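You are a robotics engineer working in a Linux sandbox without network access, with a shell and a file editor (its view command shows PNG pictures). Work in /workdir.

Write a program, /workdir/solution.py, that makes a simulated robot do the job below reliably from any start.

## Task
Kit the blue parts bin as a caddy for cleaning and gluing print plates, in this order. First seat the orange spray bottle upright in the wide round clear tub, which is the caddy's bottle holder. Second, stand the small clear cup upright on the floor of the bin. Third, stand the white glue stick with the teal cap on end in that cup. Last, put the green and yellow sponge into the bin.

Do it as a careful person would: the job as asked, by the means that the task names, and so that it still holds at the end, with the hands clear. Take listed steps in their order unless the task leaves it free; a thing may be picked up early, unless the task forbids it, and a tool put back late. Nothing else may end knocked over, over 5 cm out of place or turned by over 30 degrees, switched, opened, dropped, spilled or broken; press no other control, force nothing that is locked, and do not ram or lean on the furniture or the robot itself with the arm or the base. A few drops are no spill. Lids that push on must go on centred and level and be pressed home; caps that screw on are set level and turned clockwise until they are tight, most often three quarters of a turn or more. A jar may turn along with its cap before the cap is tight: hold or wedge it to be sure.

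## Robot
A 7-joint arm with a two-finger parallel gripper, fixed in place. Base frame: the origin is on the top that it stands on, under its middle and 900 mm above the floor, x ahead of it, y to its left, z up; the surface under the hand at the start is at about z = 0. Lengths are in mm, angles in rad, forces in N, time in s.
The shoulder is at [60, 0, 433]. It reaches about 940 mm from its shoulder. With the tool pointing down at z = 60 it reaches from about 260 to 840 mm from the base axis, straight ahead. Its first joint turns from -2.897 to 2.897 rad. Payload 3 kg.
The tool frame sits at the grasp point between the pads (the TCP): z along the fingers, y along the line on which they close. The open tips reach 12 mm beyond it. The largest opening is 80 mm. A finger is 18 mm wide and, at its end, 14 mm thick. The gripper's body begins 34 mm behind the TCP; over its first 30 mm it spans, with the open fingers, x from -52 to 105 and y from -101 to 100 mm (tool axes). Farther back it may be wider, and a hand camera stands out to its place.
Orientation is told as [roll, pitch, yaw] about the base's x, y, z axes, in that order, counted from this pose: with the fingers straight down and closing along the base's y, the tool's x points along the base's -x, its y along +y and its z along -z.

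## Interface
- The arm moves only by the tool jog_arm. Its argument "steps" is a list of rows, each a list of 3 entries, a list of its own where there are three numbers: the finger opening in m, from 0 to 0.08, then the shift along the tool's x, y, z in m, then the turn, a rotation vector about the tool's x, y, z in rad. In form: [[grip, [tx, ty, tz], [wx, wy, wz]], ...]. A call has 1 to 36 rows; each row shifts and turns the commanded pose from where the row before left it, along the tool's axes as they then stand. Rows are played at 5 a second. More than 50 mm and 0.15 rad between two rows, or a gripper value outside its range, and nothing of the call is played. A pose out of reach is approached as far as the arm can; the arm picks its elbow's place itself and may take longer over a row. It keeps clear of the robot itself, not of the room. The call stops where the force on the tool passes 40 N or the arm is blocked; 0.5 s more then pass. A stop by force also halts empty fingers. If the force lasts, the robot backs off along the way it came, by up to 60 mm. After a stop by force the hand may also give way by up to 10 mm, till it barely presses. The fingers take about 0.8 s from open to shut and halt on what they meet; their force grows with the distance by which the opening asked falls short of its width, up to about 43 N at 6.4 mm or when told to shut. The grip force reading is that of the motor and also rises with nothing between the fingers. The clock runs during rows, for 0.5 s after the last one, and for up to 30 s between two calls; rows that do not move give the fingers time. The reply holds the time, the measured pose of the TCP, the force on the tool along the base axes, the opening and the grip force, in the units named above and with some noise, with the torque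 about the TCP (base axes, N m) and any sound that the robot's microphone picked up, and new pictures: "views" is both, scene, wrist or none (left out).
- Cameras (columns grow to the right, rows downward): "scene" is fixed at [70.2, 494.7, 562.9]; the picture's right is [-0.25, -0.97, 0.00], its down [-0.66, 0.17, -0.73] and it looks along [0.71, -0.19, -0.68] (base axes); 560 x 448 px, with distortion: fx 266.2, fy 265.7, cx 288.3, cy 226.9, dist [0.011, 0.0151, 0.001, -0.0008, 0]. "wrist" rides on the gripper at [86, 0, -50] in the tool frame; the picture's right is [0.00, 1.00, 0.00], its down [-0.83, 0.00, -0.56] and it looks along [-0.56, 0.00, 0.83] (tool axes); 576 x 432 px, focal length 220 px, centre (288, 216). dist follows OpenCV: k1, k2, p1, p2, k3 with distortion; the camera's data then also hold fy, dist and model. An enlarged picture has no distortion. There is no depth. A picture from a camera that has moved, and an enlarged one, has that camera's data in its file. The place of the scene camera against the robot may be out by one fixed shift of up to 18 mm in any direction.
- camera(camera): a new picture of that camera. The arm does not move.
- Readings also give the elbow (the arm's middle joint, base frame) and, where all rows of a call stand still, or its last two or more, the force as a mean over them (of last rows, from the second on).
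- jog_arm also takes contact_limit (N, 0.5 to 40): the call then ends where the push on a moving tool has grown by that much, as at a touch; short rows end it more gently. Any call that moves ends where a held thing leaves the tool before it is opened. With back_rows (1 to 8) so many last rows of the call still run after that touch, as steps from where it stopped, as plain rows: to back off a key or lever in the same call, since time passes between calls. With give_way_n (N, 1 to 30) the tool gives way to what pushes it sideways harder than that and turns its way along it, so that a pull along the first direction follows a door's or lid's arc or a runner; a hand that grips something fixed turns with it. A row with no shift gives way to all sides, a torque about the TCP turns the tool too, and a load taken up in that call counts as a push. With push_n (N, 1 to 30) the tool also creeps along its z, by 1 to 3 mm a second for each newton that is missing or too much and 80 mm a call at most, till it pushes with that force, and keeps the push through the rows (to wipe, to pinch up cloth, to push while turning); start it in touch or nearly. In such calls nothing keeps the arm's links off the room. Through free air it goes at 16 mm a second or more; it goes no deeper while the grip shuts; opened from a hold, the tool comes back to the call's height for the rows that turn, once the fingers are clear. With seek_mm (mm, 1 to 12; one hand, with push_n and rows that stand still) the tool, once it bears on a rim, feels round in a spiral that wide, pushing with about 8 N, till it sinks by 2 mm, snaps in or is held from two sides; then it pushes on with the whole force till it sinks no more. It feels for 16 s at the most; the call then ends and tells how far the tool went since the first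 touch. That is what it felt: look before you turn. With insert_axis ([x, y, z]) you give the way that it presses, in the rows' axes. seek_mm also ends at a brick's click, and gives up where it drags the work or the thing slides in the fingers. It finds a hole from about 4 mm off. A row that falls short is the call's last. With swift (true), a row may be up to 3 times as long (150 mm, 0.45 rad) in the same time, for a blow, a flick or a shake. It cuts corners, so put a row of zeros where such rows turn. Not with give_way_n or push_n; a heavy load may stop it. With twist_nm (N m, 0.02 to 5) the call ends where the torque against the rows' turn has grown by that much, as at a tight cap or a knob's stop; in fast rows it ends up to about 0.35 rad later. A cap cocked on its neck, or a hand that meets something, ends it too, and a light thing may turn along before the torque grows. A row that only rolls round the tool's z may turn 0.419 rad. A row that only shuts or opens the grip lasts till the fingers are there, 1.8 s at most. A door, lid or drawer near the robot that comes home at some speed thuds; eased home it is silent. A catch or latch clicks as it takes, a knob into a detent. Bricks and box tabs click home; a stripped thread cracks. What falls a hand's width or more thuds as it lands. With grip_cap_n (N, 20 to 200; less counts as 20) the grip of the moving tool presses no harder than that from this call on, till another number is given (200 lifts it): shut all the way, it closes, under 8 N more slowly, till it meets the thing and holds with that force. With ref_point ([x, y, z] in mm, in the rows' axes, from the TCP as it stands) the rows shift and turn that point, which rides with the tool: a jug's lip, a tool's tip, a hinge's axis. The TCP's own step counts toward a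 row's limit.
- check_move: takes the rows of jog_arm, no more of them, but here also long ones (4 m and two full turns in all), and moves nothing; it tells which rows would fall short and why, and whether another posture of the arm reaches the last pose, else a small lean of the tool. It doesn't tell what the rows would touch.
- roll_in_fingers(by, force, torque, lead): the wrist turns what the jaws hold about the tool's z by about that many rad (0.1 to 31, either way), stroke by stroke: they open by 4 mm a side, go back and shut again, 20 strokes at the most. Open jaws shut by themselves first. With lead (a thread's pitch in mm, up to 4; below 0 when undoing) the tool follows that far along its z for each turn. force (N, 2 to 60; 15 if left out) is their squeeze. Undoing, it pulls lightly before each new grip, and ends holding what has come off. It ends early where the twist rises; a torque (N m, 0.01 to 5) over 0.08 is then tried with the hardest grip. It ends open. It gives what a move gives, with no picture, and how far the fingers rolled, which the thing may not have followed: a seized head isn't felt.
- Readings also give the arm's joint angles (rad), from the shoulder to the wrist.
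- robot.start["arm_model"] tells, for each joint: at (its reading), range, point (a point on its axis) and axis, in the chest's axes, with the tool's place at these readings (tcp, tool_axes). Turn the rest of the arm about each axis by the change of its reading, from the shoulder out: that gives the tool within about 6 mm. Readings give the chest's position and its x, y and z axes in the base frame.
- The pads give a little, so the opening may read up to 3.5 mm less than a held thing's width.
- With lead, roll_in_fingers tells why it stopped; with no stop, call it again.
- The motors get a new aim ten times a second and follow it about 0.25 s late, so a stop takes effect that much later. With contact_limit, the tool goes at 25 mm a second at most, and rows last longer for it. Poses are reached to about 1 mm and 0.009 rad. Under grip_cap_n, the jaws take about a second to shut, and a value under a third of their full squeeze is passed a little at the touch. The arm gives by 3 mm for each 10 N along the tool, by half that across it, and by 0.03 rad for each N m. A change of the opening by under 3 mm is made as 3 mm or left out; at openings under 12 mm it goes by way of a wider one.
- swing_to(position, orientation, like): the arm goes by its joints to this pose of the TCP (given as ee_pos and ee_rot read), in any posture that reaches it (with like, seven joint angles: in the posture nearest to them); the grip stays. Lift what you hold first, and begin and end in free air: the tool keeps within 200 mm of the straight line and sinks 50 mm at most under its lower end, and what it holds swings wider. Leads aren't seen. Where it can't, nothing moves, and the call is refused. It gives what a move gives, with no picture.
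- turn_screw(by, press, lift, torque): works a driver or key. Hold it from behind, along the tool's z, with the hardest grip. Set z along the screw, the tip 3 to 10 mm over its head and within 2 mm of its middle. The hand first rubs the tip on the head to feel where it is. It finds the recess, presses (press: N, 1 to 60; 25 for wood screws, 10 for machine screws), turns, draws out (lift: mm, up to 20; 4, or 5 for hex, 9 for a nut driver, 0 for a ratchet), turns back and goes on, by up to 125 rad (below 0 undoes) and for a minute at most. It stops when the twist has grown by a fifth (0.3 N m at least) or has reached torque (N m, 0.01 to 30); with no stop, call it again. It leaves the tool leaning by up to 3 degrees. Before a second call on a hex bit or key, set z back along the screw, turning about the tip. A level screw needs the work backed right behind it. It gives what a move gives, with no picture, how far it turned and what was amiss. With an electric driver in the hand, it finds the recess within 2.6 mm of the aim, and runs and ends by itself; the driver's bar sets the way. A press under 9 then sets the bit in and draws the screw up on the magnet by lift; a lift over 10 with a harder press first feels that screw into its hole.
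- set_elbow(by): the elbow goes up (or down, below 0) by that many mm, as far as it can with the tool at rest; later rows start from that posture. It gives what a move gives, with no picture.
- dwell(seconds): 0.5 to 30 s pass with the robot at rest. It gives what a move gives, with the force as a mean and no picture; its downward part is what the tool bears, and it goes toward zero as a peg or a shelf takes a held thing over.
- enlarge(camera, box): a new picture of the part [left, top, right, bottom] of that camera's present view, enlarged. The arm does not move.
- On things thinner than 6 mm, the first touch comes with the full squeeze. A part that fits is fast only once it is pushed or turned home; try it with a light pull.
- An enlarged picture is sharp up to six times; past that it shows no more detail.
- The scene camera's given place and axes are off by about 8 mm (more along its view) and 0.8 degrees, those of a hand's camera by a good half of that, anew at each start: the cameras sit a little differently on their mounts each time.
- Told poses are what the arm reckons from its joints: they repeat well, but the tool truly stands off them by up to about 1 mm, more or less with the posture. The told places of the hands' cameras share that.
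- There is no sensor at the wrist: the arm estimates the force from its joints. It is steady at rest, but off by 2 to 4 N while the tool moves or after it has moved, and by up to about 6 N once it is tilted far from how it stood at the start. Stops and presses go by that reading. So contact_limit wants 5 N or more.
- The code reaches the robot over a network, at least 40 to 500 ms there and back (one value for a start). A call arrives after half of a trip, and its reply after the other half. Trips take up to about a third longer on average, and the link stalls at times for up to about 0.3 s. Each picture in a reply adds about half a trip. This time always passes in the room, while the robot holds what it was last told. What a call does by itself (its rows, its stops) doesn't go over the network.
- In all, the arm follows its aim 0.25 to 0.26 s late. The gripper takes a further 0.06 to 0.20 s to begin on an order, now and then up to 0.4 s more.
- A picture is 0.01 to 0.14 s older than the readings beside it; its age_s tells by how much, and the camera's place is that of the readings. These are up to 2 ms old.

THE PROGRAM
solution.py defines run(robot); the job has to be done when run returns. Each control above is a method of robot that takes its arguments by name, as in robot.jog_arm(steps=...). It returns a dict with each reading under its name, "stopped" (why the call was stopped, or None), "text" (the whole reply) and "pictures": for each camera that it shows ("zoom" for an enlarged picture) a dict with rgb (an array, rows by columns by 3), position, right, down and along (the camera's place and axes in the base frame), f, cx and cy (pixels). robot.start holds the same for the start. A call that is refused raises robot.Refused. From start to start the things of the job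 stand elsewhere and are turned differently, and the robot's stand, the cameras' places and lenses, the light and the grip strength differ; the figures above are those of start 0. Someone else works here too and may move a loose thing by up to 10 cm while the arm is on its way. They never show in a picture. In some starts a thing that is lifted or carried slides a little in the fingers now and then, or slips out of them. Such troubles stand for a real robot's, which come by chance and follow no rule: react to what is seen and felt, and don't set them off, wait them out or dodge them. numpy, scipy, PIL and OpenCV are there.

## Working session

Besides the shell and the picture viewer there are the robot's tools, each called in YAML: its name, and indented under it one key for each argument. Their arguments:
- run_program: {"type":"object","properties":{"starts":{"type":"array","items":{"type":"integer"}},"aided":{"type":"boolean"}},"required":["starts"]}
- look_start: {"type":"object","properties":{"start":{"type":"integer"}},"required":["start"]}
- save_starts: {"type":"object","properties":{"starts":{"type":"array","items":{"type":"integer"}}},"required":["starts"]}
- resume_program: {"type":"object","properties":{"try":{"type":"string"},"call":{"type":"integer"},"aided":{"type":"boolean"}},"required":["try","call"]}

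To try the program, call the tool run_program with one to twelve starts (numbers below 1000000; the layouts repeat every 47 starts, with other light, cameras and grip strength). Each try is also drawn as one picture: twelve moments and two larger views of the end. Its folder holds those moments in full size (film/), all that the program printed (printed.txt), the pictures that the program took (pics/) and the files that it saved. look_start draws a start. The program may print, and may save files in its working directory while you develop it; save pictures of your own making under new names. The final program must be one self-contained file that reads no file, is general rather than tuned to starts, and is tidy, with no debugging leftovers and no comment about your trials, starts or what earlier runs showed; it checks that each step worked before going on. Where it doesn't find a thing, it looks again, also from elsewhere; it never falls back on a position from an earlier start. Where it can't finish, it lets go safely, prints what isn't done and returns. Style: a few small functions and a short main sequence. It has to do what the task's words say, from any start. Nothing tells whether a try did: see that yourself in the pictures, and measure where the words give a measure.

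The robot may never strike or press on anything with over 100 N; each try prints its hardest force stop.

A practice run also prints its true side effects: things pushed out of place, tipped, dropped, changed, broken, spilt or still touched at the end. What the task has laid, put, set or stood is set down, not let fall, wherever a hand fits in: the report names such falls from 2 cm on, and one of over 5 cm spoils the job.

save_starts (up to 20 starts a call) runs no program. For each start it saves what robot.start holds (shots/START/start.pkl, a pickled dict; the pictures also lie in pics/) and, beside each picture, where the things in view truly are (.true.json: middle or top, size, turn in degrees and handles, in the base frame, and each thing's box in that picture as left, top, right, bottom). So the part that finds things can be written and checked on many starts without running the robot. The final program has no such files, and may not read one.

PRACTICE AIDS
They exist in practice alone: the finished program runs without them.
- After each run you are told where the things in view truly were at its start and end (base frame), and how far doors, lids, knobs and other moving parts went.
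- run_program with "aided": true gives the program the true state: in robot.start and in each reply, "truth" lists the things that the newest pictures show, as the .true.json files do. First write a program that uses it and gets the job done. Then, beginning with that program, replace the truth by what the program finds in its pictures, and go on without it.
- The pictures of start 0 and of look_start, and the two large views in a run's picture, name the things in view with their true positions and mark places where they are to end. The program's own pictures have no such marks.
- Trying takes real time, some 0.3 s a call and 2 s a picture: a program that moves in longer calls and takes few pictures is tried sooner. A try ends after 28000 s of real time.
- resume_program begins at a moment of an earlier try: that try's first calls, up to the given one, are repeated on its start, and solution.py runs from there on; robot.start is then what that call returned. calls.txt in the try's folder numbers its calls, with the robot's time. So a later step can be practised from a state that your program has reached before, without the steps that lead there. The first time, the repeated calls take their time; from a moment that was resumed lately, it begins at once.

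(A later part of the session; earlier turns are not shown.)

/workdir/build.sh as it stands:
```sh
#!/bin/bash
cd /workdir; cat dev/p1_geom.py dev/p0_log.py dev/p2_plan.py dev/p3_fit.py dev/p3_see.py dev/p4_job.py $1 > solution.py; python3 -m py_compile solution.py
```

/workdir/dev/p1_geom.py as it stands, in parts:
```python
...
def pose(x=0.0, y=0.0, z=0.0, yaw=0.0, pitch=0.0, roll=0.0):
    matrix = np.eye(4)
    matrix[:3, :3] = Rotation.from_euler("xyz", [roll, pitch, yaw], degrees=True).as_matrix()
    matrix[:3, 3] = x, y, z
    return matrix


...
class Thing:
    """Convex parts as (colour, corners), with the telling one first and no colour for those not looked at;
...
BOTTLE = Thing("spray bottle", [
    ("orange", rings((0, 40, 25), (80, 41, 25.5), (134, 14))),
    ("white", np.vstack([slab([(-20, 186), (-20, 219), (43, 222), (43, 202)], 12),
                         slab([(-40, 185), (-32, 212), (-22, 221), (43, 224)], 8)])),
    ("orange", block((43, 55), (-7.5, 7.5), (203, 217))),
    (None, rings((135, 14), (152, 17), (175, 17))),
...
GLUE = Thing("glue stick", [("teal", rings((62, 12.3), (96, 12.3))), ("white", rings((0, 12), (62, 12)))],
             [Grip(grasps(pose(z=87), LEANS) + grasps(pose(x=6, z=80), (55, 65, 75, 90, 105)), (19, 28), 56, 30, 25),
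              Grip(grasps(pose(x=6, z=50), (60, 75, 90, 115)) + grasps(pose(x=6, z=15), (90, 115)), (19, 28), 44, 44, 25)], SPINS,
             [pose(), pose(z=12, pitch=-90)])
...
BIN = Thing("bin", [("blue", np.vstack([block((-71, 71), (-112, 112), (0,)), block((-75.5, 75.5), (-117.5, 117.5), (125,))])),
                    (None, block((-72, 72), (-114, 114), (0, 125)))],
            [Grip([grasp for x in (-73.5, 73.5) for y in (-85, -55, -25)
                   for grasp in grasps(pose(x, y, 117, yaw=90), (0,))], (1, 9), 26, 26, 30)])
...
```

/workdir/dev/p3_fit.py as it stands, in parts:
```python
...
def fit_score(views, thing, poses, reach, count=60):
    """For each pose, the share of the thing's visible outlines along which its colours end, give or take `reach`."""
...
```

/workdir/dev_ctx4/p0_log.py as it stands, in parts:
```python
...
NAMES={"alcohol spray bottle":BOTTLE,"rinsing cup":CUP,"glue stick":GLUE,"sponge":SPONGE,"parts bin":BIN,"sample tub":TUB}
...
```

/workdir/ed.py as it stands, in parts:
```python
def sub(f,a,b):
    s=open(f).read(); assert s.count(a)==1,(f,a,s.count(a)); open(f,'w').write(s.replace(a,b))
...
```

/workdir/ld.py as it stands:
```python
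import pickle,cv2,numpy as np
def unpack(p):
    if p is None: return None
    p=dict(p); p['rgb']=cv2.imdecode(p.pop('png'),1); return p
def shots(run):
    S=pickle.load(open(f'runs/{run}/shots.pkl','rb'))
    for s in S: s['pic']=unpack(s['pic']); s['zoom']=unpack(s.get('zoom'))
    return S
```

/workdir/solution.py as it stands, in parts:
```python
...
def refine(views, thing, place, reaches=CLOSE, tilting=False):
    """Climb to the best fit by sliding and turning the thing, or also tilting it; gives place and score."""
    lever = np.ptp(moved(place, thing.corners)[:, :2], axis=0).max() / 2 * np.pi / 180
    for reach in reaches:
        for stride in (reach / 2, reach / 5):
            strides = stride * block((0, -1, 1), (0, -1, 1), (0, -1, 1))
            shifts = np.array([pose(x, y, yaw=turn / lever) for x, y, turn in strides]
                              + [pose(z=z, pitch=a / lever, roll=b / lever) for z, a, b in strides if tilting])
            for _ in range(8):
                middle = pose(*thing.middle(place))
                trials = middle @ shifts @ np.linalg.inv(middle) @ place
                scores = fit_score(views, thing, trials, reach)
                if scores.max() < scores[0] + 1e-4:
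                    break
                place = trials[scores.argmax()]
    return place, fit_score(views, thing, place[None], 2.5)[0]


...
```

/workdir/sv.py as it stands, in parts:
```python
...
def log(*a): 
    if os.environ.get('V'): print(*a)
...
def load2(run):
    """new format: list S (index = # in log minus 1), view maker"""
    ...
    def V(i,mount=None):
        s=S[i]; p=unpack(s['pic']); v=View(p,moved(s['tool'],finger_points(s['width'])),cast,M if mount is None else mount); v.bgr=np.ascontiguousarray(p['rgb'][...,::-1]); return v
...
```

```bash
cd /workdir && cat dev/p2_plan.py; cat sh.sh; cat ed.py; cat sv.py
```

```text
# ---------------------------------------------------------------- what the arm can reach and clear

SHOULDER = np.array([60.0, 0.0, 433.0])
UPPER_ARM, FOREARM, FOREARM_KINK = 326.6, 392.8, np.radians(12.1)
STRETCH = (222, 717)            # usable distances from the shoulder to the wrist
LAST_JOINT = (-3.6, 2.03)       # rad
HOVER = 280                     # height of the tool's point at which an empty hand clears everything
STAND = np.vstack([skirt(block((0, 150), (-215, 215), (100,))), skirt(ring(420, 85, x=60))])
HAND = [block((-20, 20), (-102, 102), (-104, -34)), block((-52, -20), (-17, 17), (-83, -41)),
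        block((20, 108), (-13, 13), (-95, -44)), block((20, 68), (-68, -20), (-145, -104))]
FINGER = block((-10, 10), (0, 14.5), (-34, 12))     # bends outward toward the palm
HAND_CLOUD = np.vstack([cloud(part) for part in HAND] + [ring(z, 45, count=12) for z in range(-290, -100, 25)])
CELL, CORNER, CELLS = 6, np.array([-60, -900]), (190, 300)      # the grid of the bench's maps
CARRY_GAP = 26                  # kept under a carried thing: it has not far to fall if it slips


def finger_points(opening):
    """One set of corners for each finger."""
    corners = np.vstack([FINGER, block((-11, 11), (11, 26), (-34, -23))]) + (0, opening / 2, 0)
    return np.array([corners, corners * (1, -1, 1)])


def posture(tools):
    """Elbow-up posture: wrist (from the shoulder), its cross axis and the last three joints (rad)."""
    along = tools[:, :3, 2]
    flange = tools[:, :3, 3] - 207 * along - SHOULDER
    crank = unit(np.cross(along, np.cross([0, 0, 1], flange)))
    for _ in range(8):
        wrist = flange - 88 * crank
        span = np.linalg.norm(wrist, axis=1, keepdims=True)
        normal = unit(np.cross([0, 0, 1], wrist))
        cosine = (span ** 2 + FOREARM ** 2 - UPPER_ARM ** 2) / (2 * span * FOREARM)
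        dip = np.arccos(cosine.clip(-1, 1)) + FOREARM_KINK
        forearm = (wrist * np.cos(dip) - np.cross(wrist, normal) * np.sin(dip)) / span
        across = unit(forearm - along * dot(forearm, along))
        crank = across * np.where(dot(across, crank) < 0, -1, 1)
    axis = np.cross(crank, along)
    twist = np.arctan2(dot(np.cross(normal, axis), forearm), dot(normal, axis))
    bend = np.arctan2(dot(forearm, crank), dot(forearm, along))
    last = np.arctan2(dot(crank, tools[:, :3, 1]), -dot(crank, tools[:, :3, 0]))
    return wrist, axis, np.hstack([twist, bend, np.where(last > 2.35, last - 2 * np.pi, last)])


def reach_margin(tools):
    """How far each pose lies within the arm's limits; 20 or more is plenty, below 0 is outside."""
    wrist, _, joints = posture(tools)
    span = np.linalg.norm(wrist, axis=1)
    twist, bend, last = joints.T
    return np.min([2 * (span - STRETCH[0]), 2 * (STRETCH[1] - span), 30 * (1.7 - abs(twist)),
                   80 * (bend + 0.5), 80 * (2.9 - bend),
                   100 * (last - LAST_JOINT[0]), 100 * (LAST_JOINT[1] - last)], axis=0)


def box_distance(points, corners):
    low, high = corners.min(0), corners.max(0)
    beyond = abs(points - np.float32(low + high) / 2) - np.float32(high - low) / 2
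    return np.sqrt((beyond.clip(min=0) ** 2).sum(-1)) + beyond.max(-1).clip(max=0)


def lowest(tools, corners):
    return (tools[:, 2, :3] @ corners.T).min(1) + tools[:, 2, 3]


def clearance(tools, opening, obstacles):
    """Least distance from the fingers, hand and wrist to the obstacle points, for each pose."""
    result = np.full(len(tools), 99.0)
    for first in range(0, len(tools), 100):
        some = tools[first:first + 100]
        centres = some[:, :3, 3] - 60 * some[:, :3, 2]
        near = obstacles[box_distance(obstacles, centres) < 230]
        if len(near) == 0:
            continue
        local = np.float32((near - some[:, None, :3, 3]) @ some[:, :3, :3])
        gaps = [box_distance(local, part) for part in HAND]
        gaps.append(np.maximum(np.hypot(local[..., 0], local[..., 1]) - 45, abs(local[..., 2] + 195) - 92))
        local[..., 1] = abs(local[..., 1]) - opening / 2 - (-0.57 * (local[..., 2] + 4)).clip(0, 11)
        gaps.append(box_distance(local, FINGER))
        wrist, axis, _ = posture(some)
        offset = near - (SHOULDER + wrist)[:, None]
        gaps.append(np.linalg.norm(offset - dot(offset, axis[:, None]).clip(-10, 70) * axis[:, None], axis=2) - 52)
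        result[first:first + 100] = np.min(gaps, axis=(0, 2))
    return result


def disc(radius):
    return cv2.getStructuringElement(cv2.MORPH_ELLIPSE, (2 * round(radius / CELL) + 1,) * 2)


def stamp(heights, things, height=None):
    """The map with the outlines of the things, given with their places, filled in."""
    heights = heights.copy()
    for thing, place in things:
        corners = moved(place, thing.corners)
        hull = cv2.convexHull(np.int32(((corners[:, :2] - CORNER) / CELL).round())[:, ::-1].copy())
        cv2.fillConvexPoly(heights, hull, corners[:, 2].max() if height is None else height)
    return heights


def sink(heights, tools, points):
    """For each pose, how deep the deepest of the points that it carries lies under the map."""
    world = points @ tools[:, :3, :3].transpose(0, 2, 1) + tools[:, None, :3, 3]
    cells = ((world[..., :2] - CORNER) / CELL).transpose(2, 0, 1)
    return (map_coordinates(heights, cells, order=1, mode="nearest") - world[..., 2]).max(1)


def skirts(places, but):
    return np.vstack([STAND] + [skirt(moved(place, corners)) for thing, place in places.items()
                                if thing is not but for colour, corners in thing.parts if colour != "rim"])


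def stand_off(tools):
    """Where the hand comes from and leaves to: straight above, or back along fingers that lean far."""
    return np.where(tools[..., 2:3, 2:3] > -0.85, tools @ pose(z=-45), raised(tools, 45))


class Room:
    """What stands in the way while one thing is handled: known things, and a height map of the rest."""

    def __init__(self, eyes, but):
        others = sorted(((thing, place) for thing, place in eyes.places.items() if thing is not but),
                        key=lambda other: moved(other[1], other[0].corners)[:, 2].max())
        self.points = skirts(eyes.places, but)
        self.snags = np.reshape(eyes.snags, (-1, 3))
        self.clutter = cv2.dilate(eyes.clutter, disc(6))
        self.clutter_feet = cv2.GaussianBlur(self.clutter.clip(max=28), (0, 0), 1.2)
        self.relief = cv2.dilate(np.maximum(eyes.clutter, stamp(0 * eyes.clutter, others)), disc(20))

    def risk(self, tools, opening):
        """For poses that are come at from above: 1 with room to spare, more as it gets tight, infinite without."""
        fingers = np.vstack(finger_points(opening))
        body = lowest(tools, np.vstack(HAND))
        margin = np.min([reach_margin(tools), reach_margin(raised(tools, 40)) + 8, reach_margin(stand_off(tools)) + 8,
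                         body - 3, 20 * (lowest(tools, fingers) - 1)], axis=0)
        fit = margin > 0
        margin[fit] = np.minimum(margin[fit], clearance(tools[fit], opening, self.points) + 2)
        risk = 1 / np.tanh(margin.clip(min=0.01) / 22) + 0.15 * np.arccos(-tools[:, 2, 2].clip(-1, 1))
        risk += 0.012 * (55 - body).clip(min=0)
        for heights, worst in ((self.clutter, 5), (self.clutter_feet, 20)):
            depth = sink(heights, tools[fit], np.vstack([HAND_CLOUD, fingers]))
            risk[fit] += worst * np.interp(depth, (-6, 15, 50), (0, 0.6, 1))
        risk[fit] += 15 * (clearance(tools[fit], opening, self.snags) < 0)
        return np.where(margin > 0, risk, np.inf)


def within_reach(tools):
    """The poses, each shifted toward or away from the shoulder as far as the arm needs."""
    tools = tools.copy()
    for _ in range(4):
        span = np.linalg.norm(posture(tools)[0], axis=1, keepdims=True)
        tools[:, :3, 3] += 1.1 * (span.clip(STRETCH[0], STRETCH[1] - 5) - span) * unit((tools[:, :3, 3] - SHOULDER) * [1, 1, 0])
    return tools


def line(start, end, step):
    """Poses after `start` on the straight way to `end`, a row's turn and `step` mm apart at most."""
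    spin = Rotation.from_matrix(start[:3, :3].T @ end[:3, :3]).as_rotvec()
    count = int(max(apart(start, end) / step, np.linalg.norm(spin) / 0.14)) + 1
    share = np.arange(1, count + 1)[:, None] / count
    tools = np.tile(start, (count, 1, 1))
    tools[:, :3, :3] = start[:3, :3] @ Rotation.from_rotvec(share * spin).as_matrix()
    tools[:, :3, 3] += share * (end - start)[:3, 3]
    return tools


def crossing(start, end, last_joint):
    """The way round the shoulder from `start` to `end`, turning in the sense that the last joint has room for."""
    ends = np.array([start[:3, 3], end[:3, 3]]) - SHOULDER
    polar = np.c_[np.hypot(ends[:, 0], ends[:, 1]), np.arctan2(ends[:, 1], ends[:, 0]), ends[:, 2]]
    change = Rotation.from_matrix(end[:3, :3] @ start[:3, :3].T)
    yaw = 2 * np.arctan2(*change.as_quat()[2:])
    tip = (Rotation.from_euler("z", -yaw) * change).as_rotvec()
    rough = polar[1, 1] - polar[0, 1] + last_joint - posture(end[None])[2][0, 2]
    yaw += 2 * np.pi * round((rough - yaw) / (2 * np.pi))
    count = int(max(apart(start, end) / 18, (abs(yaw) + np.linalg.norm(tip)) / 0.07)) + 2
    share = (1 - np.cos(np.linspace(0, np.pi, count + 1)[1:, None])) / 2
    reach, heading, height = (polar[0] + share * (polar[1] - polar[0])).T
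    tools = np.tile(start, (count, 1, 1))
    turning = Rotation.from_euler("z", share * yaw) * Rotation.from_rotvec(share * tip)
    tools[:, :3, :3] = turning.as_matrix() @ start[:3, :3]
    tools[:, :3, 3] = SHOULDER + np.c_[reach * np.cos(heading), reach * np.sin(heading), height]
    return within_reach(tools)


# ---------------------------------------------------------------- moving

class Arm:
    """The robot's moves in terms of poses; `reading` is its latest reply."""

    def __init__(self, robot):
        self.robot = robot
        self.reading = robot.start
        self.opening = 80.0
        self.grip = None

    @property
    def tool(self):
        roll, pitch, yaw = np.degrees(self.reading["ee_rot"])
        return pose(*self.reading["ee_pos"], yaw, pitch, roll) @ DOWN

    @property
    def joints(self):
        return self.reading["joint angles"]

    def jog(self, steps, **limits):
        rows = [[self.opening / 1000, (step[:3, 3] / 1000).tolist(),
                 Rotation.from_matrix(step[:3, :3]).as_rotvec().tolist()] for step in steps]
        self.reading = self.robot.jog_arm(steps=rows, **limits)
        log("   jog", len(rows), limits, self.reading)
        return not self.reading["stopped"]

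    def raise_elbow(self, tolerance):
        """Turning the hand swings the elbow aside, where it has less room and reach."""
        if abs(self.joints[2]) > tolerance:
            self.reading = self.robot.set_elbow(by=150)
            log("   elbow", self.reading)

    def follow(self, tools, step=25, **limits):
        """Go through the poses, `step` mm a row at most; False if something stopped the arm or it fell short."""
        path = np.vstack([line(start, end, step) for start, end in zip([self.tool, *tools], tools)])
        for first in range(0, len(path), 32):
            self.raise_elbow(0.3 if first else np.inf)
            leg = np.vstack([self.tool[None], line(self.tool, path[first], step), path[first + 1:first + 32]])
            if len(leg) > 37 or not self.jog(np.linalg.inv(leg[:-1]) @ leg[1:], **limits):
                return False
        if apart(self.tool, path[-1]) >= 8: log("   SHORT", round(apart(self.tool, path[-1]), 1))
        return apart(self.tool, path[-1]) < 8

    def move(self, target, step=20, **limits):
        return self.follow([target], step, **limits)

    def travel(self, target, level=HOVER):
        """Take the empty hand up to `level`, across and down to a pose in free air."""
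        start, end = (raised(tool, max(level - tool[2, 3], 0)) for tool in (self.tool, target))
        across = within_reach(np.vstack([line(self.tool, start, 30), crossing(start, end, self.joints[6])]))
        arrived = self.follow(across, 35)
        self.raise_elbow(0.12)
        return arrived and self.follow(within_reach(line(self.tool, target, 30)), 35)

    def carry(self, target, load, relief):
        """Take the `load`, points in the tool's frame, to above the target, no higher than the way asks."""
        way = np.vstack([self.tool[None], crossing(self.tool, target, self.joints[6])])
        need = np.maximum(sink(relief, way, load) + CARRY_GAP, sink(relief, way, HAND_CLOUD) + 15)
        way[:, 2, 3] = maximum_filter1d(way[:, 2, 3] + need, 3)
        log("   carry heights", (way[:, 2, 3] + (way[:, 2, :3] @ load.T).min(1)).round().astype(int).tolist())
        arrived = self.follow(within_reach(way))
        self.raise_elbow(0.2)
        return arrived

    def fingers(self, opening, grip=None):
        self.opening, self.grip = float(opening), grip
        self.jog([np.eye(4)], grip_cap_n=grip.force if grip else 200)
        self.jog([np.eye(4)] * 2)

    @property
    def holding(self):
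        return (self.grip is not None and self.reading["finger_force"] > 1.5
                and self.grip.widths[0] < self.reading["width"] < self.grip.widths[1])


#!/bin/bash
# sh.sh RUN...: unusual events only
for r in "$@"; do echo "=== $r"; python - "$r" <<'P'
import sys,re
L=open(f'runs/{sys.argv[1]}/log.txt').read().split('\n'); out=[]
for l in L:
    if l.startswith('plan'):
        w=l.split(); out.append(f"\n {w[1][:4]} t{w[w.index('take')+1]} l{w[w.index('leave')+1]} d{w[w.index('direct')+1]}")
    elif l.startswith('  staged'): out.append('S'+l.split()[1]+l.split()[-1])
    elif l.startswith('GRIP'): out.append('G'+l.split()[-2])
    elif l.startswith('set down'): out.append('short'+re.search(r'short by (\S+)',l)[1])
    elif re.match('SLID|LOST|BLOCKED|   SHORT',l): out.append(l.strip())
    elif 'STOP' in l and not ("'contact_limit': 8" in l and re.search('row [36]: the force',l)): out.append('STOP('+re.search(r'jog (.*?) t=(\S+) p=(\[.*?\])',l).expand(r'\1 t=\2 \3')+l.split('STOP stopped')[1][:40]+')')
    elif 'heard' in l or 'sound' in l: out.append('SOUND '+l.split('TEXT')[-1][:80])
    elif l.startswith('see'):
        m=re.match(r'see (#\d+) (near by|\w+) ([a-z ]+) ([0-9.-]+) \[(.*?)\].*?err \[(.*?)\]',l)
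        if m and m[2] in('survey','confirm','study'):
            e=[float(x) for x in m[6].split(',')]
            if max(map(abs,e))>4.5 or float(m[4])<0.33: out.append(f"[{m[1]} {m[2][:4]} {m[3][:4]} {m[4]} e{e}]")
print(' '.join(out).replace('\n ',' | '))
P
cat runs/$r/printed.txt; done
def sub(f,a,b):
    s=open(f).read(); assert s.count(a)==1,(f,a,s.count(a)); open(f,'w').write(s.replace(a,b))
def between(f,a,b,new):
    s=open(f).read(); i=s.index(a); j=s.index(b,i); open(f,'w').write(s[:i]+new+s[j:])
G,P,F,S,J=('dev/'+n+'.py' for n in ('p1_geom','p2_plan','p3_fit','p3_see','p4_job'))
# offline harness
from ld import *; from mont import mont
import glob,time,sys,os
exec(''.join(open(f'dev/{n}.py').read() for n in ('p1_geom','p0_log','p2_plan','p3_fit','p3_see','p4_job')))
def log(*a): 
    if os.environ.get('V'): print(*a)
def load(run,n=6):
    S=shots(run); cast=colour_cast(S[0]['pic']); f=f'runs/{run}/mount.npy'
    for s in S:
        for k in ('pic','zoom'):
            if s[k]: s[k]['fingers']=moved(s['tool'],finger_points(s['width']))
    for s in S: s['T']={NAMES[k]:true_pose(t) for k,t in s['truth'].items()}
    M=np.load(f); return S,lambda p:View(p,p['fingers'],cast,M)
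def load2(run):
    """new format: list S (index = # in log minus 1), view maker"""
    S=pickle.load(open(f'runs/{run}/shots.pkl','rb')); M=[s['data'][0] for s in S if s['tag']=='mount']; M=M[0] if M else pose()
    cast=colour_cast(dict(rgb=cv2.imread(sorted(glob.glob(f'runs/{run}/pics/000_wrist.png'))[0])[...,::-1])) if glob.glob(f'runs/{run}/pics/000_wrist.png') else None
    for s in S:
        if 'pic' in s:
            r=np.degrees(s['ee'][1]); s['tool']=pose(*s['ee'][0],r[2],r[1],r[0])@DOWN; s['T']={NAMES[k]:true_pose(t) for k,t in s['truth'].items()}
    if cast is None: cast=colour_cast(unpack(S[0]['pic']))
    def V(i,mount=None):
        s=S[i]; p=unpack(s['pic']); v=View(p,moved(s['tool'],finger_points(s['width'])),cast,M if mount is None else mount); v.bgr=np.ascontiguousarray(p['rgb'][...,::-1]); return v
    return S,V
def draw(pic,view,thing,place,k=1,im=None,col=(0,255,255)):
    if im is None: im=cv2.resize(pic['rgb'][...,::-1] if pic else view.bgr,None,fx=k,fy=k,interpolation=cv2.INTER_CUBIC)
    for c,corners in thing.parts:
        px=(view.project(moved(place,corners))[0]+.5)*k-.5
        if c: cv2.polylines(im,[cv2.convexHull(np.int32(px*16))],True,col,1,cv2.LINE_AA,4)
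    return im
def err(place,true):
    d=place[:3,3]-true[:3,3]; yaw=np.degrees(np.arctan2(*(place[:3,:3]@true[:3,:3].T)[1::-1,0])); return np.r_[d,yaw]
RUNS=[d[5:] for d in sorted(glob.glob('runs/011*'))]
PAL={"wood":(60,110,140),"orange":(0,128,255),"blue":(255,0,0),"white":(255,255,255),"teal":(200,200,0),"green":(0,130,0),"yellow":(0,255,255),"scarlet":(0,0,255),"bright green":(0,255,0)}
def paint(v): return np.uint8(sum(v.maps[k][...,None]*np.array(c) for k,c in PAL.items() if k in v.maps).clip(0,255)*(0.5+0.5*v.maps['shown'][...,None]))
def showmap(bare,clutter,places):
    im=cv2.applyColorMap(np.uint8(clutter*1.9),cv2.COLORMAP_JET); im[clutter==0]=0; im[bare>0]=(120,120,120)
    im=cv2.resize(im,None,fx=3,fy=3,interpolation=cv2.INTER_NEAREST)
    for t,p in places.items():
        t=t if not isinstance(t,str) else [x for x in NAMES.values() if x.name==t][0]
        cv2.polylines(im,[cv2.convexHull(np.int32(((moved(p,t.corners)[:,:2]-CORNER)/CELL+.5)*3)[:,::-1].copy())],True,(255,255,255),1)
    return np.ascontiguousarray(im[::-1,::-1])
```

```bash
cd /workdir && ls runs | tr '\n' ' ' && cat > t25.py <<'E'
from sv import *
import re
TH={t.name:t for t in NAMES.values()}
res={}
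for run in sorted(os.listdir('runs')):
    if run[:3] not in ('016','017','018','019','020'): continue
    try: S,V=load2(run)
    except Exception as e: print(run,e); continue
    for l in open(f'runs/{run}/log.txt'):
        m=re.match(r'see #(\d+) (study|near by|tilted) ([a-z ]+) ([0-9.-]+) (\[.*?\]) rpy(\[.*?\]) (?:err (\[.*?\]))?',l)
        if not m: continue
        th=TH[m[3]]
        if th in (BIN,): continue
        n=int(m[1]); p=eval(m[5]); r=eval(m[6]); place=pose(*p,r[2],r[1],r[0])
        views=[V(i) for i in range(n-3,n)]
        s=fit_score(views,th,place[None],2.5)[0]; s1=fit_score(views,Thing('',th.parts[:1]),place[None],2.5)[0]
        e=np.abs(eval(m[7])).max() if m[7] else -1
        res.setdefault(th.name,[]).append((run,n,m[2],round(s,2),round(s1,2),round(e)))
for k,v in res.items():
    good=[x for x in v if 0<=x[5]<8 and x[3]>0.28]; bad=[x for x in v if x[5]>=15 and x[3]>0.22]
    print(k,len(good)); print('  lowest first-part',sorted(good,key=lambda x:x[4])[:5]); print('  false',bad)
E
python t25.py
```

```text
004_start0 005_start17 006_start17 007_start10 008_start12 009_start10 010_start10 010_start27 010_start3 010_start30 010_start37 010_start5 011_start10 011_start14 011_start21 011_start22 011_start24 011_start27 011_start30 011_start35 011_start38 011_start42 011_start45 011_start6 012_start14 012_start22 013_start10 013_start21 013_start22 013_start27 013_start30 013_start7 014_start21 014_start42 015_start21 015_start42 016_start10 016_start21 016_start27 016_start42 017_start1 017_start11 017_start2 017_start4 017_start8 017_start9 018_start11 018_start13 018_start15 018_start16 018_start18 018_start19 019_start13 019_start19 019_start8 020_start19 020_start27 020_start8 tub 108
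  lowest first-part [('019_start19', 38, 'study', np.float64(0.39), np.float64(0.21), 1), ('018_start19', 16, 'study', np.float64(0.47), np.float64(0.23), 1), ('019_start19', 73, 'study', np.float64(0.4), np.float64(0.23), 1), ('018_start19', 31, 'study', np.float64(0.4), np.float64(0.24), 1), ('018_start19', 52, 'study', np.float64(0.41), np.float64(0.25), 1)]
  false []
spray bottle 121
  lowest first-part [('018_start11', 66, 'study', np.float64(0.39), np.float64(0.15), 2), ('017_start11', 29, 'study', np.float64(0.38), np.float64(0.16), 1), ('017_start11', 29, 'tilted', np.float64(0.38), np.float64(0.16), 1), ('017_start11', 29, 'tilted', np.float64(0.38), np.float64(0.16), 1), ('018_start11', 24, 'study', np.float64(0.41), np.float64(0.16), 2)]
  false [('016_start21', 24, 'tilted', np.float64(0.31), np.float64(0.2), 16), ('018_start13', 24, 'tilted', np.float64(0.28), np.float64(0.21), 17), ('018_start15', 29, 'tilted', np.float64(0.31), np.float64(0.21), 16)]
cup 104
  lowest first-part [('016_start27', 36, 'study', np.float64(0.36), np.float64(0.11), 2), ('020_start27', 94, 'study', np.float64(0.38), np.float64(0.11), 2), ('016_start27', 61, 'study', np.float64(0.41), np.float64(0.12), 2), ('020_start27', 55, 'study', np.float64(0.36), np.float64(0.12), 2), ('016_start27', 36, 'near by', np.float64(0.41), np.float64(0.13), 1)]
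  false [('016_start27', 36, 'tilted', np.float64(0.26), np.float64(0.22), 66), ('016_start27', 36, 'tilted', np.float64(0.3), np.float64(0.28), 69), ('019_start13', 36, 'tilted', np.float64(0.33), np.float64(0.33), 16), ('019_start19', 31, 'tilted', np.float64(0.25), np.float64(0.3), 29), ('020_start19', 29, 'tilted', np.float64(0.25), np.float64(0.29), 28), ('020_start27', 36, 'tilted', np.float64(0.4), np.float64(0.34), 299), ('020_start27', 36, 'tilted', np.float64(0.37), np.float64(0.23), 314), ('020_start27', 48, 'tilted', np.float64(0.29), np.float64(0.37), 50), ('020_start27', 48, 'tilted', np.float64(0.25), np.float64(0.27), 44), ('020_start27', 55, 'tilted', np.float64(0.33), np.float64(0.3), 68), ('020_start27', 55, 'tilted', np.float64(0.33), np.float64(0.31), 69)]
glue stick 75
  lowest first-part [('020_start27', 69, 'study', np.float64(0.57), np.float64(0.44), 1), ('019_start13', 57, 'study', np.float64(0.59), np.float64(0.45), 1), ('019_start13', 64, 'study', np.float64(0.59), np.float64(0.45), 1), ('018_start13', 38, 'study', np.float64(0.61), np.float64(0.47), 1), ('018_start13', 44, 'study', np.float64(0.61), np.float64(0.47), 1)]
  false [('019_start13', 50, 'near by', np.float64(0.4), np.float64(0.26), 17), ('019_start19', 45, 'tilted', np.float64(0.32), np.float64(0.57), 56), ('019_start19', 45, 'tilted', np.float64(0.33), np.float64(0.53), 54), ('019_start8', 45, 'tilted', np.float64(0.28), np.float64(0.59), 50), ('020_start19', 54, 'near by', np.float64(0.39), np.float64(0.0), 899), ('020_start19', 54, 'tilted', np.float64(0.42), np.float64(0.0), 898), ('020_start19', 69, 'near by', np.float64(0.26), np.float64(-0.0), 935), ('020_start19', 69, 'tilted', np.float64(0.38), np.float64(0.0), 926), ('020_start19', 69, 'tilted', np.float64(0.3), np.float64(0.0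), 958), ('020_start19', 69, 'tilted', np.float64(0.29), np.float64(0.0), 943), ('020_start19', 73, 'near by', np.float64(0.44), np.float64(-0.0), 899), ('020_start19', 73, 'tilted', np.float64(0.49), np.float64(0.0), 897), ('020_start19', 73, 'tilted', np.float64(0.41), np.float64(0.0), 940), ('020_start19', 73, 'tilted', np.float64(0.33), np.float64(0.0), 908), ('020_start19', 77, 'study', np.float64(0.45), np.float64(-0.0), 899), ('020_start19', 81, 'study', np.float64(0.45), np.float64(-0.0), 899), ('020_start19', 85, 'study', np.float64(0.46), np.float64(-0.0), 899), ('020_start19', 89, 'study', np.float64(0.47), np.float64(-0.0), 899), ('020_start19', 93, 'study', np.float64(0.46), np.float64(-0.0), 899), ('020_start19', 97, 'study', np.float64(0.46), np.float64(-0.0), 899), ('020_start27', 62, 'tilted', np.float64(0.33), np.float64(0.53), 52), ('020_start8', 59, 'tilted', np.float64(0.25), np.float64(0.53), 47), ('020_start8', 59, 'tilted', np.float64(0.27), np.float64(0.52), 49), ('020_start8', 64, 'study', np.float64(0.44), np.float64(0.18), 18)]
sponge 48
  lowest first-part [('020_start27', 80, 'study', np.float64(0.51), np.float64(0.02), 1), ('016_start27', 47, 'study', np.float64(0.53), np.float64(0.04), 1), ('018_start15', 54, 'study', np.float64(0.54), np.float64(0.07), 1), ('018_start16', 52, 'study', np.float64(0.41), np.float64(0.38), 3), ('018_start16', 52, 'near by', np.float64(0.41), np.float64(0.38), 3)]
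  false []
```

```bash
cd /workdir && cat > t25.py <<'E'
from sv import *
import re
TH={t.name:t for t in NAMES.values()}
res={}
for run in sorted(os.listdir('runs')):
    if run[:3] not in ('016','017','018','019','020'): continue
    try: S,V=load2(run)
    except Exception as e: print(run,e); continue
    for l in open(f'runs/{run}/log.txt'):
        m=re.match(r'see #(\d+) (study|survey|confirm) ([a-z ]+) ([0-9.-]+) (\[.*?\]) rpy(\[.*?\]) (?:err (\[.*?\]))?',l)
        if not m: continue
        th=TH[m[3]]
        if th not in (BOTTLE,GLUE): continue
        n=int(m[1]); p=eval(m[5]); r=eval(m[6]); place=pose(*p,r[2],r[1],r[0])
        views=[V(i) for i in (range(n-3,n) if m[2]=='study' else [n-1] if m[2]=='confirm' else [j for j in range(n) if S[j]['tag']=='camera'][:12])]
        s=fit_score(views,th,place[None],2.5)[0]; s1=fit_score(views,Thing('',[p for p in th.parts if p[0]!='white']),place[None],2.5)[0]
        e=np.abs(eval(m[7])).max() if m[7] else -1
        res.setdefault((th.name,m[2]),[]).append((run,n,round(float(s),2),round(float(s1),2),round(e)))
for k,v in res.items():
    good=[x for x in v if 0<=x[4]<8 and x[2]>0.28]
    print(k,len(good)); print('  lowest',sorted(good,key=lambda x:x[3])[:4])
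E
python t25.py
```

```text
('spray bottle', 'survey') 22
  lowest [('018_start16', 13, 0.39, 0.28, 0), ('017_start1', 13, 0.43, 0.33, 1), ('018_start19', 13, 0.43, 0.33, 2), ('020_start19', 13, 0.43, 0.33, 2)]
('glue stick', 'survey') 22
  lowest [('020_start27', 13, 0.42, 0.24, 1), ('016_start27', 13, 0.42, 0.26, 1), ('018_start13', 13, 0.44, 0.26, 2), ('019_start13', 13, 0.42, 0.26, 2)]
('spray bottle', 'confirm') 46
  lowest [('018_start11', 18, 0.39, 0.12, 2), ('017_start11', 23, 0.44, 0.14, 2), ('017_start11', 24, 0.49, 0.15, 2), ('018_start11', 19, 0.49, 0.16, 2)]
('spray bottle', 'study') 82
  lowest [('017_start11', 29, 0.38, 0.14, 1), ('018_start16', 24, 0.35, 0.14, 3), ('018_start11', 24, 0.41, 0.15, 2), ('018_start11', 66, 0.39, 0.15, 2)]
('glue stick', 'confirm') 67
  lowest [('020_start27', 57, 0.43, 0.35, 1), ('017_start9', 38, 0.53, 0.36, 0), ('018_start13', 46, 0.51, 0.38, 2), ('018_start16', 33, 0.59, 0.39, 1)]
('glue stick', 'study') 54
  lowest [('020_start27', 69, 0.57, 0.44, 1), ('019_start13', 57, 0.59, 0.45, 1), ('019_start13', 64, 0.59, 0.45, 1), ('018_start13', 38, 0.61, 0.47, 1)]
```

```bash
cd /workdir && python - <<'E'
from ed import *
sub(F,'''    return place, fit_score(views, thing, place[None], 2.5)[0]
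''','''    coloured = Thing(thing.name, [part for part in thing.parts if part[0] != "white"])
    score, in_colour = (fit_score(views, shape, place[None], 2.5)[0] for shape in (thing, coloured))
    return place, min(score, 6 * in_colour)     # white alone proves nothing
''')
E
./build.sh && mkdir -p dev_ctx5 && cp dev/*.py dev_ctx5/ && grep -c x_lie solution.py; wc -l solution.py
```

```text
0
1163 solution.py
```

run_program:
  starts: [20,23,25,26,29,41]
  aided: true

```text
start 20: the program ran to its end; ended at 563 s after 238 calls; force stops 0; side effects: none; picture: runs/021_start20/film.png
truly, at the start (base frame, mm): alcohol spray bottle middle [409.0, 363.0, 112.0], turned 38.0 degrees; sample tub middle [707.0, 283.0, 45.0], turned -135.0 degrees; rinsing cup middle [422.0, 524.0, 43.0], turned 5.0 degrees; glue stick middle [269.0, 199.0, 49.0], turned -173.0 degrees; sponge middle [562.0, 247.0, 16.0]; parts bin middle [742.0, 318.0, 63.0], turned -45.0 degrees; small spray bottle trigger middle [385.0, 344.0, 180.0], turned to -0.0 degrees (shut 0.0, open 20.0)
truly, at the end (base frame, mm): alcohol spray bottle middle [699.0, 292.0, 120.0], turned -60.0 degrees; sample tub middle [707.0, 283.0, 45.0], turned -135.0 degrees; rinsing cup middle [769.0, 387.0, 47.0], turned -22.0 degrees; sample bin top [742.0, 318.0, 4.0], turned -45.0 degrees; glue stick middle [767.0, 389.0, 57.0], turned -10.0 degrees; sponge middle [795.0, 328.0, 52.0]; parts bin middle [742.0, 318.0, 63.0], turned -45.0 degrees; small spray bottle trigger middle [683.0, 319.0, 188.0], turned to -0.0 degrees (shut 0.0, open 20.0); penguin figurine middle [677.0, 439.0, 27.0], turned -115.0 degrees; fox figurine middle [634.0, 398.0, 25.0], turned -145.0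 degrees; gnome figurine middle [719.0, 476.0, 37.0], turned -150.0 degrees; chick figurine middle [602.0, 359.0, 20.0], turned -105.0 degrees; owl figurine middle [755.0, 517.0, 30.0], turned -125.0 degrees; printed box lid middle [622.0, 156.0, 11.0], turned -135.0 degrees; scrap tin middle [732.0, 103.0, 30.0], turned -135.0 degrees; sanding block middle [495.0, 184.0, 15.0], turned -47.0 degrees
truly, parts that move: small spray bottle trigger turns from 0 (shut) to 20 (open) degrees: -0 at the start, -0 to -0 on the way, -0 at the end; kitchen scale tare button slides from 0 (shut) to 2 (open) mm: -0 at the start, -0 to -0 on the way, -0 at the end

start 23: the program ran to its end; ended at 512 s after 235 calls; force stops 0; side effects: none; picture: runs/021_start23/film.png
truly, at the start (base frame, mm): alcohol spray bottle middle [277.0, 322.0, 112.0], turned 29.0 degrees; sample tub middle [672.0, 248.0, 45.0], turned -135.0 degrees; rinsing cup middle [601.0, 617.0, 43.0], turned 161.0 degrees; glue stick middle [305.0, 421.0, 49.0], turned 59.0 degrees; sponge middle [431.0, 299.0, 16.0]; parts bin middle [707.0, 283.0, 63.0], turned -45.0 degrees; small spray bottle trigger middle [251.0, 307.0, 180.0], turned to -0.0 degrees (shut 0.0, open 20.0)
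truly, at the end (base frame, mm): alcohol spray bottle middle [665.0, 252.0, 120.0], turned -60.0 degrees; sample tub middle [672.0, 248.0, 45.0], turned -135.0 degrees; rinsing cup middle [737.0, 351.0, 47.0], turned 172.0 degrees; sample bin top [707.0, 283.0, 4.0], turned -45.0 degrees; glue stick middle [739.0, 350.0, 57.0], turned 51.0 degrees; sponge middle [759.0, 289.0, 52.0]; parts bin middle [707.0, 283.0, 63.0], turned -45.0 degrees; small spray bottle trigger middle [649.0, 278.0, 188.0], turned to -0.0 degrees (shut 0.0, open 20.0); penguin figurine middle [642.0, 403.0, 27.0], turned -115.0 degrees; fox figurine middle [599.0, 362.0, 25.0], turned -145.0 degrees; gnome figurine middle [683.0, 441.0, 37.0], turned -150.0 degrees; chick figurine middle [567.0, 324.0, 20.0], turned -105.0 degrees; owl figurine middle [719.0, 482.0, 30.0], turned -125.0 degrees; printed box lid middle [587.0, 120.0, 11.0], turned -135.0 degrees; scrap tin middle [696.0, 67.0, 30.0], turned -135.0 degrees; sanding block middle [460.0, 149.0, 15.0], turned -47.0 degrees
truly, parts that move: small spray bottle trigger turns from 0 (shut) to 20 (open) degrees: -0 at the start, -0 to -0 on the way, -0 at the end; kitchen scale tare button slides from 0 (shut) to 2 (open) mm: -0 at the start, -0 to -0 on the way, -0 at the end

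start 25: the program ran to its end; ended at 521 s after 218 calls; force stops 0; side effects: none; picture: runs/021_start25/film.png
truly, at the start (base frame, mm): alcohol spray bottle middle [497.0, 404.0, 112.0], turned 109.0 degrees; sample tub middle [636.0, 212.0, 45.0], turned -135.0 degrees; rinsing cup middle [629.0, 534.0, 43.0], turned -112.0 degrees; sample bin top [672.0, 248.0, 4.0], turned -45.0 degrees; glue stick middle [275.0, 199.0, 49.0], turned 19.0 degrees; sponge middle [433.0, 249.0, 16.0]; parts bin middle [672.0, 248.0, 63.0], turned -45.0 degrees; small spray bottle trigger middle [507.0, 375.0, 180.0], turned to -0.0 degrees (shut 0.0, open 20.0); sanding block middle [424.0, 113.0, 15.0], turned -47.0 degrees; chick figurine middle [532.0, 289.0, 20.0], turned -105.0 degrees; printed box lid middle [552.0, 85.0, 11.0], turned -135.0 degrees; fox figurine middle [563.0, 327.0, 25.0], turned -145.0 degrees; filament spool middle [740.0, -103.0, 563.0], turned -135.0 degrees
truly, at the end (base frame, mm): alcohol spray bottle middle [634.0, 201.0, 120.0], turned 105.0 degrees; sample tub middle [636.0, 212.0, 45.0], turned -135.0 degrees; rinsing cup middle [698.0, 315.0, 47.0], turned -105.0 degrees; sample bin top [672.0, 248.0, 4.0], turned -45.0 degrees; glue stick middle [699.0, 316.0, 57.0], turned -4.0 degrees; sponge middle [723.0, 255.0, 52.0]; parts bin middle [672.0, 248.0, 63.0], turned -45.0 degrees; small spray bottle trigger middle [641.0, 171.0, 188.0], turned to -0.0 degrees (shut 0.0, open 20.0); penguin figurine middle [606.0, 368.0, 27.0], turned -115.0 degrees; fox figurine middle [563.0, 327.0, 25.0], turned -145.0 degrees; gnome figurine middle [648.0, 405.0, 37.0], turned -150.0 degrees; chick figurine middle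 [532.0, 289.0, 20.0], turned -105.0 degrees; owl figurine middle [684.0, 446.0, 30.0], turned -125.0 degrees; printed box lid middle [552.0, 85.0, 11.0], turned -135.0 degrees; scrap tin middle [661.0, 32.0, 30.0], turned -135.0 degrees; print offcut middle [670.0, 14.0, 9.0], turned -123.0 degrees
truly, parts that move: small spray bottle trigger turns from 0 (shut) to 20 (open) degrees: -0 at the start, -0 to -0 on the way, -0 at the end; kitchen scale tare button slides from 0 (shut) to 2 (open) mm: -0 at the start, -0 to -0 on the way, -0 at the end

start 26: the program ran to its end; ended at 594 s after 283 calls; force stops 0; side effects: none; picture: runs/021_start26/film.png
truly, at the start (base frame, mm): alcohol spray bottle middle [404.0, 313.0, 112.0], turned -20.0 degrees; sample tub middle [636.0, 212.0, 45.0], turned -135.0 degrees; rinsing cup middle [629.0, 592.0, 43.0], turned -136.0 degrees; sample bin top [672.0, 247.0, 4.0], turned -45.0 degrees; glue stick middle [335.0, 223.0, 49.0], turned -14.0 degrees; sponge middle [488.0, 205.0, 16.0]; parts bin middle [672.0, 247.0, 63.0], turned -45.0 degrees; small spray bottle trigger middle [375.0, 323.0, 180.0], turned to -0.0 degrees (shut 0.0, open 20.0)
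truly, at the end (base frame, mm): alcohol spray bottle middle [629.0, 218.0, 120.0], turned -60.0 degrees; sample tub middle [636.0, 212.0, 45.0], turned -135.0 degrees; rinsing cup middle [700.0, 318.0, 47.0], turned -41.0 degrees; sample bin top [672.0, 247.0, 4.0], turned -45.0 degrees; glue stick middle [700.0, 318.0, 57.0], turned -70.0 degrees; sponge middle [722.0, 256.0, 52.0]; parts bin middle [672.0, 247.0, 63.0], turned -45.0 degrees; small spray bottle trigger middle [614.0, 245.0, 188.0], turned to -0.0 degrees (shut 0.0, open 20.0); penguin figurine middle [607.0, 368.0, 27.0], turned -115.0 degrees; gnome figurine middle [648.0, 405.0, 37.0], turned -150.0 degrees; fox figurine middle [564.0, 327.0, 25.0], turned -145.0 degrees; chick figurine middle [532.0, 289.0, 20.0], turned -105.0 degrees; owl figurine middle [684.0, 446.0, 30.0], turned -125.0 degrees; printed box lid middle [552.0, 85.0, 11.0], turned -135.0 degrees; scrap tin middle [661.0, 32.0, 30.0], turned -135.0 degrees; sanding block middle [424.0, 113.0, 15.0], turned -47.0 degrees
truly, parts that move: small spray bottle trigger turns from 0 (shut) to 20 (open) degrees: -0 at the start, -0 to -0 on the way, -0 at the end; kitchen scale tare button slides from 0 (shut) to 2 (open) mm: -0 at the start, -0 to -0 on the way, -0 at the end

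start 29: the program ran to its end; ended at 597 s after 273 calls; force stops 0; side effects: none; picture: runs/021_start29/film.png
truly, at the start (base frame, mm): alcohol spray bottle middle [479.0, 422.0, 112.0], turned 141.0 degrees; sample tub middle [778.0, 354.0, 45.0], turned -135.0 degrees; rinsing cup middle [501.0, 537.0, 43.0], turned -35.0 degrees; sample bin top [813.0, 389.0, 4.0], turned -45.0 degrees; glue stick middle [260.0, 236.0, 49.0], turned -97.0 degrees; sponge middle [600.0, 353.0, 16.0]; parts bin middle [813.0, 389.0, 63.0], turned -45.0 degrees; small spray bottle trigger middle [503.0, 403.0, 180.0], turned to -0.0 degrees (shut 0.0, open 20.0); sanding block middle [566.0, 255.0, 15.0], turned -47.0 degrees; plastic scraper middle [521.0, 203.0, 6.0], turned -135.0 degrees; kitchen scale tare button middle [371.0, 103.0, 19.0], slid to -0.0 (shut 0.0, open 2.0)
truly, at the end (base frame, mm): alcohol spray bottle middle [806.0, 386.0, 120.0], turned -163.0 degrees; sample tub middle [803.0, 379.0, 45.0], turned -121.0 degrees; rinsing cup middle [700.0, 333.0, 47.0], turned -56.0 degrees; glue stick middle [702.0, 334.0, 57.0], turned -104.0 degrees; sponge middle [752.0, 299.0, 52.0]; parts bin middle [775.0, 367.0, 63.0], turned -43.0 degrees; small spray bottle trigger middle [835.0, 395.0, 188.0], turned to -0.0 degrees (shut 0.0, open 20.0); fox figurine middle [705.0, 468.0, 25.0], turned -145.0 degrees; chick figurine middle [673.0, 430.0, 20.0], turned -105.0 degrees; penguin figurine middle [748.0, 509.0, 27.0], turned -115.0 degrees; gnome figurine middle [789.0, 547.0, 37.0], turned -150.0 degrees; printed box lid middle [686.0, 218.0, 11.0], turned -133.0 degrees; owl figurine middle [825.0, 588.0, 30.0], turned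 -125.0 degrees; scrap tin middle [803.0, 173.0, 30.0], turned -135.0 degrees; sanding block middle [566.0, 255.0, 15.0], turned -47.0 degrees; print offcut middle [812.0, 156.0, 9.0], turned -123.0 degrees
truly, parts that move: small spray bottle trigger turns from 0 (shut) to 20 (open) degrees: -0 at the start, -0 to -0 on the way, -0 at the end; kitchen scale tare button slides from 0 (shut) to 2 (open) mm: -0 at the start, -0 to -0 on the way, -0 at the end; green gear turns from 0 (shut) to 360 (open) degrees: -0 at the start, -0 to -0 on the way, -0 at the end; green sun gear turns from 0 (shut) to 360 (open) degrees: 0 at the start, 0 to 0 on the way, 0 at the end; green gear turns from 0 (shut) to 360 (open) degrees: -0 at the start, -0 to -0 on the way, -0 at the end; green gear turns from 0 (shut) to 360 (open) degrees: -0 at the start, -0 to -0 on the way, -0 at the end; green gear turns from 0 (shut) to 360 (open) degrees: -0 at the start, -0 to -0 on the way, -0 at the end; dryer heat dial turns from -45 (shut) to 45 (open) degrees: -45 at the start, -45 to -45 on the way, -45 at the end

start 41: the program ran to its end; ended at 517 s after 204 calls; force stops 0; side effects: none; picture: runs/021_start41/film.png
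truly, at the start (base frame, mm): alcohol spray bottle middle [407.0, 17.0, 112.0], turned -112.0 degrees; sample tub middle [650.0, -300.0, 45.0], turned 180.0 degrees; rinsing cup middle [891.0, -89.0, 43.0], turned -74.0 degrees; sample bin top [700.0, -300.0, 4.0], turned -90.0 degrees; glue stick middle [310.0, 12.0, 49.0], turned 118.0 degrees; sponge middle [540.0, -200.0, 16.0]; parts bin middle [700.0, -300.0, 63.0], turned -90.0 degrees; small spray bottle trigger middle [419.0, 45.0, 180.0], turned to -0.0 degrees (shut 0.0, open 20.0)
truly, at the end (base frame, mm): alcohol spray bottle middle [407.0, 17.0, 112.0], turned -112.0 degrees; sample tub middle [650.0, -300.0, 45.0], turned 180.0 degrees; rinsing cup middle [891.0, -89.0, 43.0], turned -74.0 degrees; sample bin top [700.0, -300.0, 4.0], turned -90.0 degrees; glue stick middle [310.0, 12.0, 49.0], turned 118.0 degrees; sponge middle [540.0, -200.0, 16.0]; parts bin middle [700.0, -300.0, 63.0], turned -90.0 degrees; dryer lid middle [-50.0, -410.0, 110.0], turned to -0.0 degrees (shut 0.0, open 100.0); filament dryer middle [-50.0, -404.0, 53.0], turned 180.0 degrees; cracked print middle [113.0, -260.0, 14.0], turned 160.0 degrees; green gear middle [40.0, -199.0, 11.0], turned to -0.0 degrees (shut 0.0, open 360.0); dryer cord middle [-271.0, -545.0, 19.0]; green gear middle [30.0, -185.0, 11.0], turned to -0.0 degrees (shut 0.0, open 360.0); water dish middle [-290.0, -310.0, 20.0], turned 180.0 degrees; green gear middle [57.0, -194.0, 11.0], turned to -0.0 degrees (shut 0.0, open 360.0); green sun gear middle [45.0, -185.0, 12.0], turned to 0.0 degrees (shut 0.0, open 360.0)
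truly, parts that move: small spray bottle trigger turns from 0 (shut) to 20 (open) degrees: -0 at the start, -0 to -0 on the way, -0 at the end; kitchen scale tare button slides from 0 (shut) to 2 (open) mm: -0 at the start, -0 to -0 on the way, -0 at the end; green gear turns from 0 (shut) to 360 (open) degrees: -0 at the start, -0 to -0 on the way, -0 at the end; green gear turns from 0 (shut) to 360 (open) degrees: -0 at the start, -0 to -0 on the way, -0 at the end; green sun gear turns from 0 (shut) to 360 (open) degrees: 0 at the start, 0 to 0 on the way, 0 at the end; green gear turns from 0 (shut) to 360 (open) degrees: -0 at the start, -0 to -0 on the way, -0 at the end; green gear turns from 0 (shut) to 360 (open) degrees: -0 at the start, -0 to -0 on the way, -0 at the end; green planet carrier turns from 0 (shut) to 360 (open) degrees: 0 at the start, 0 to 0 on the way, 0 at the end
Stopped: the glue stick is not to be found
Not done: seat the spray bottle in the tub
Not done: stand the cup in the bin
Not done: stand the glue stick in the cup
Not done: put the sponge into the bin
```

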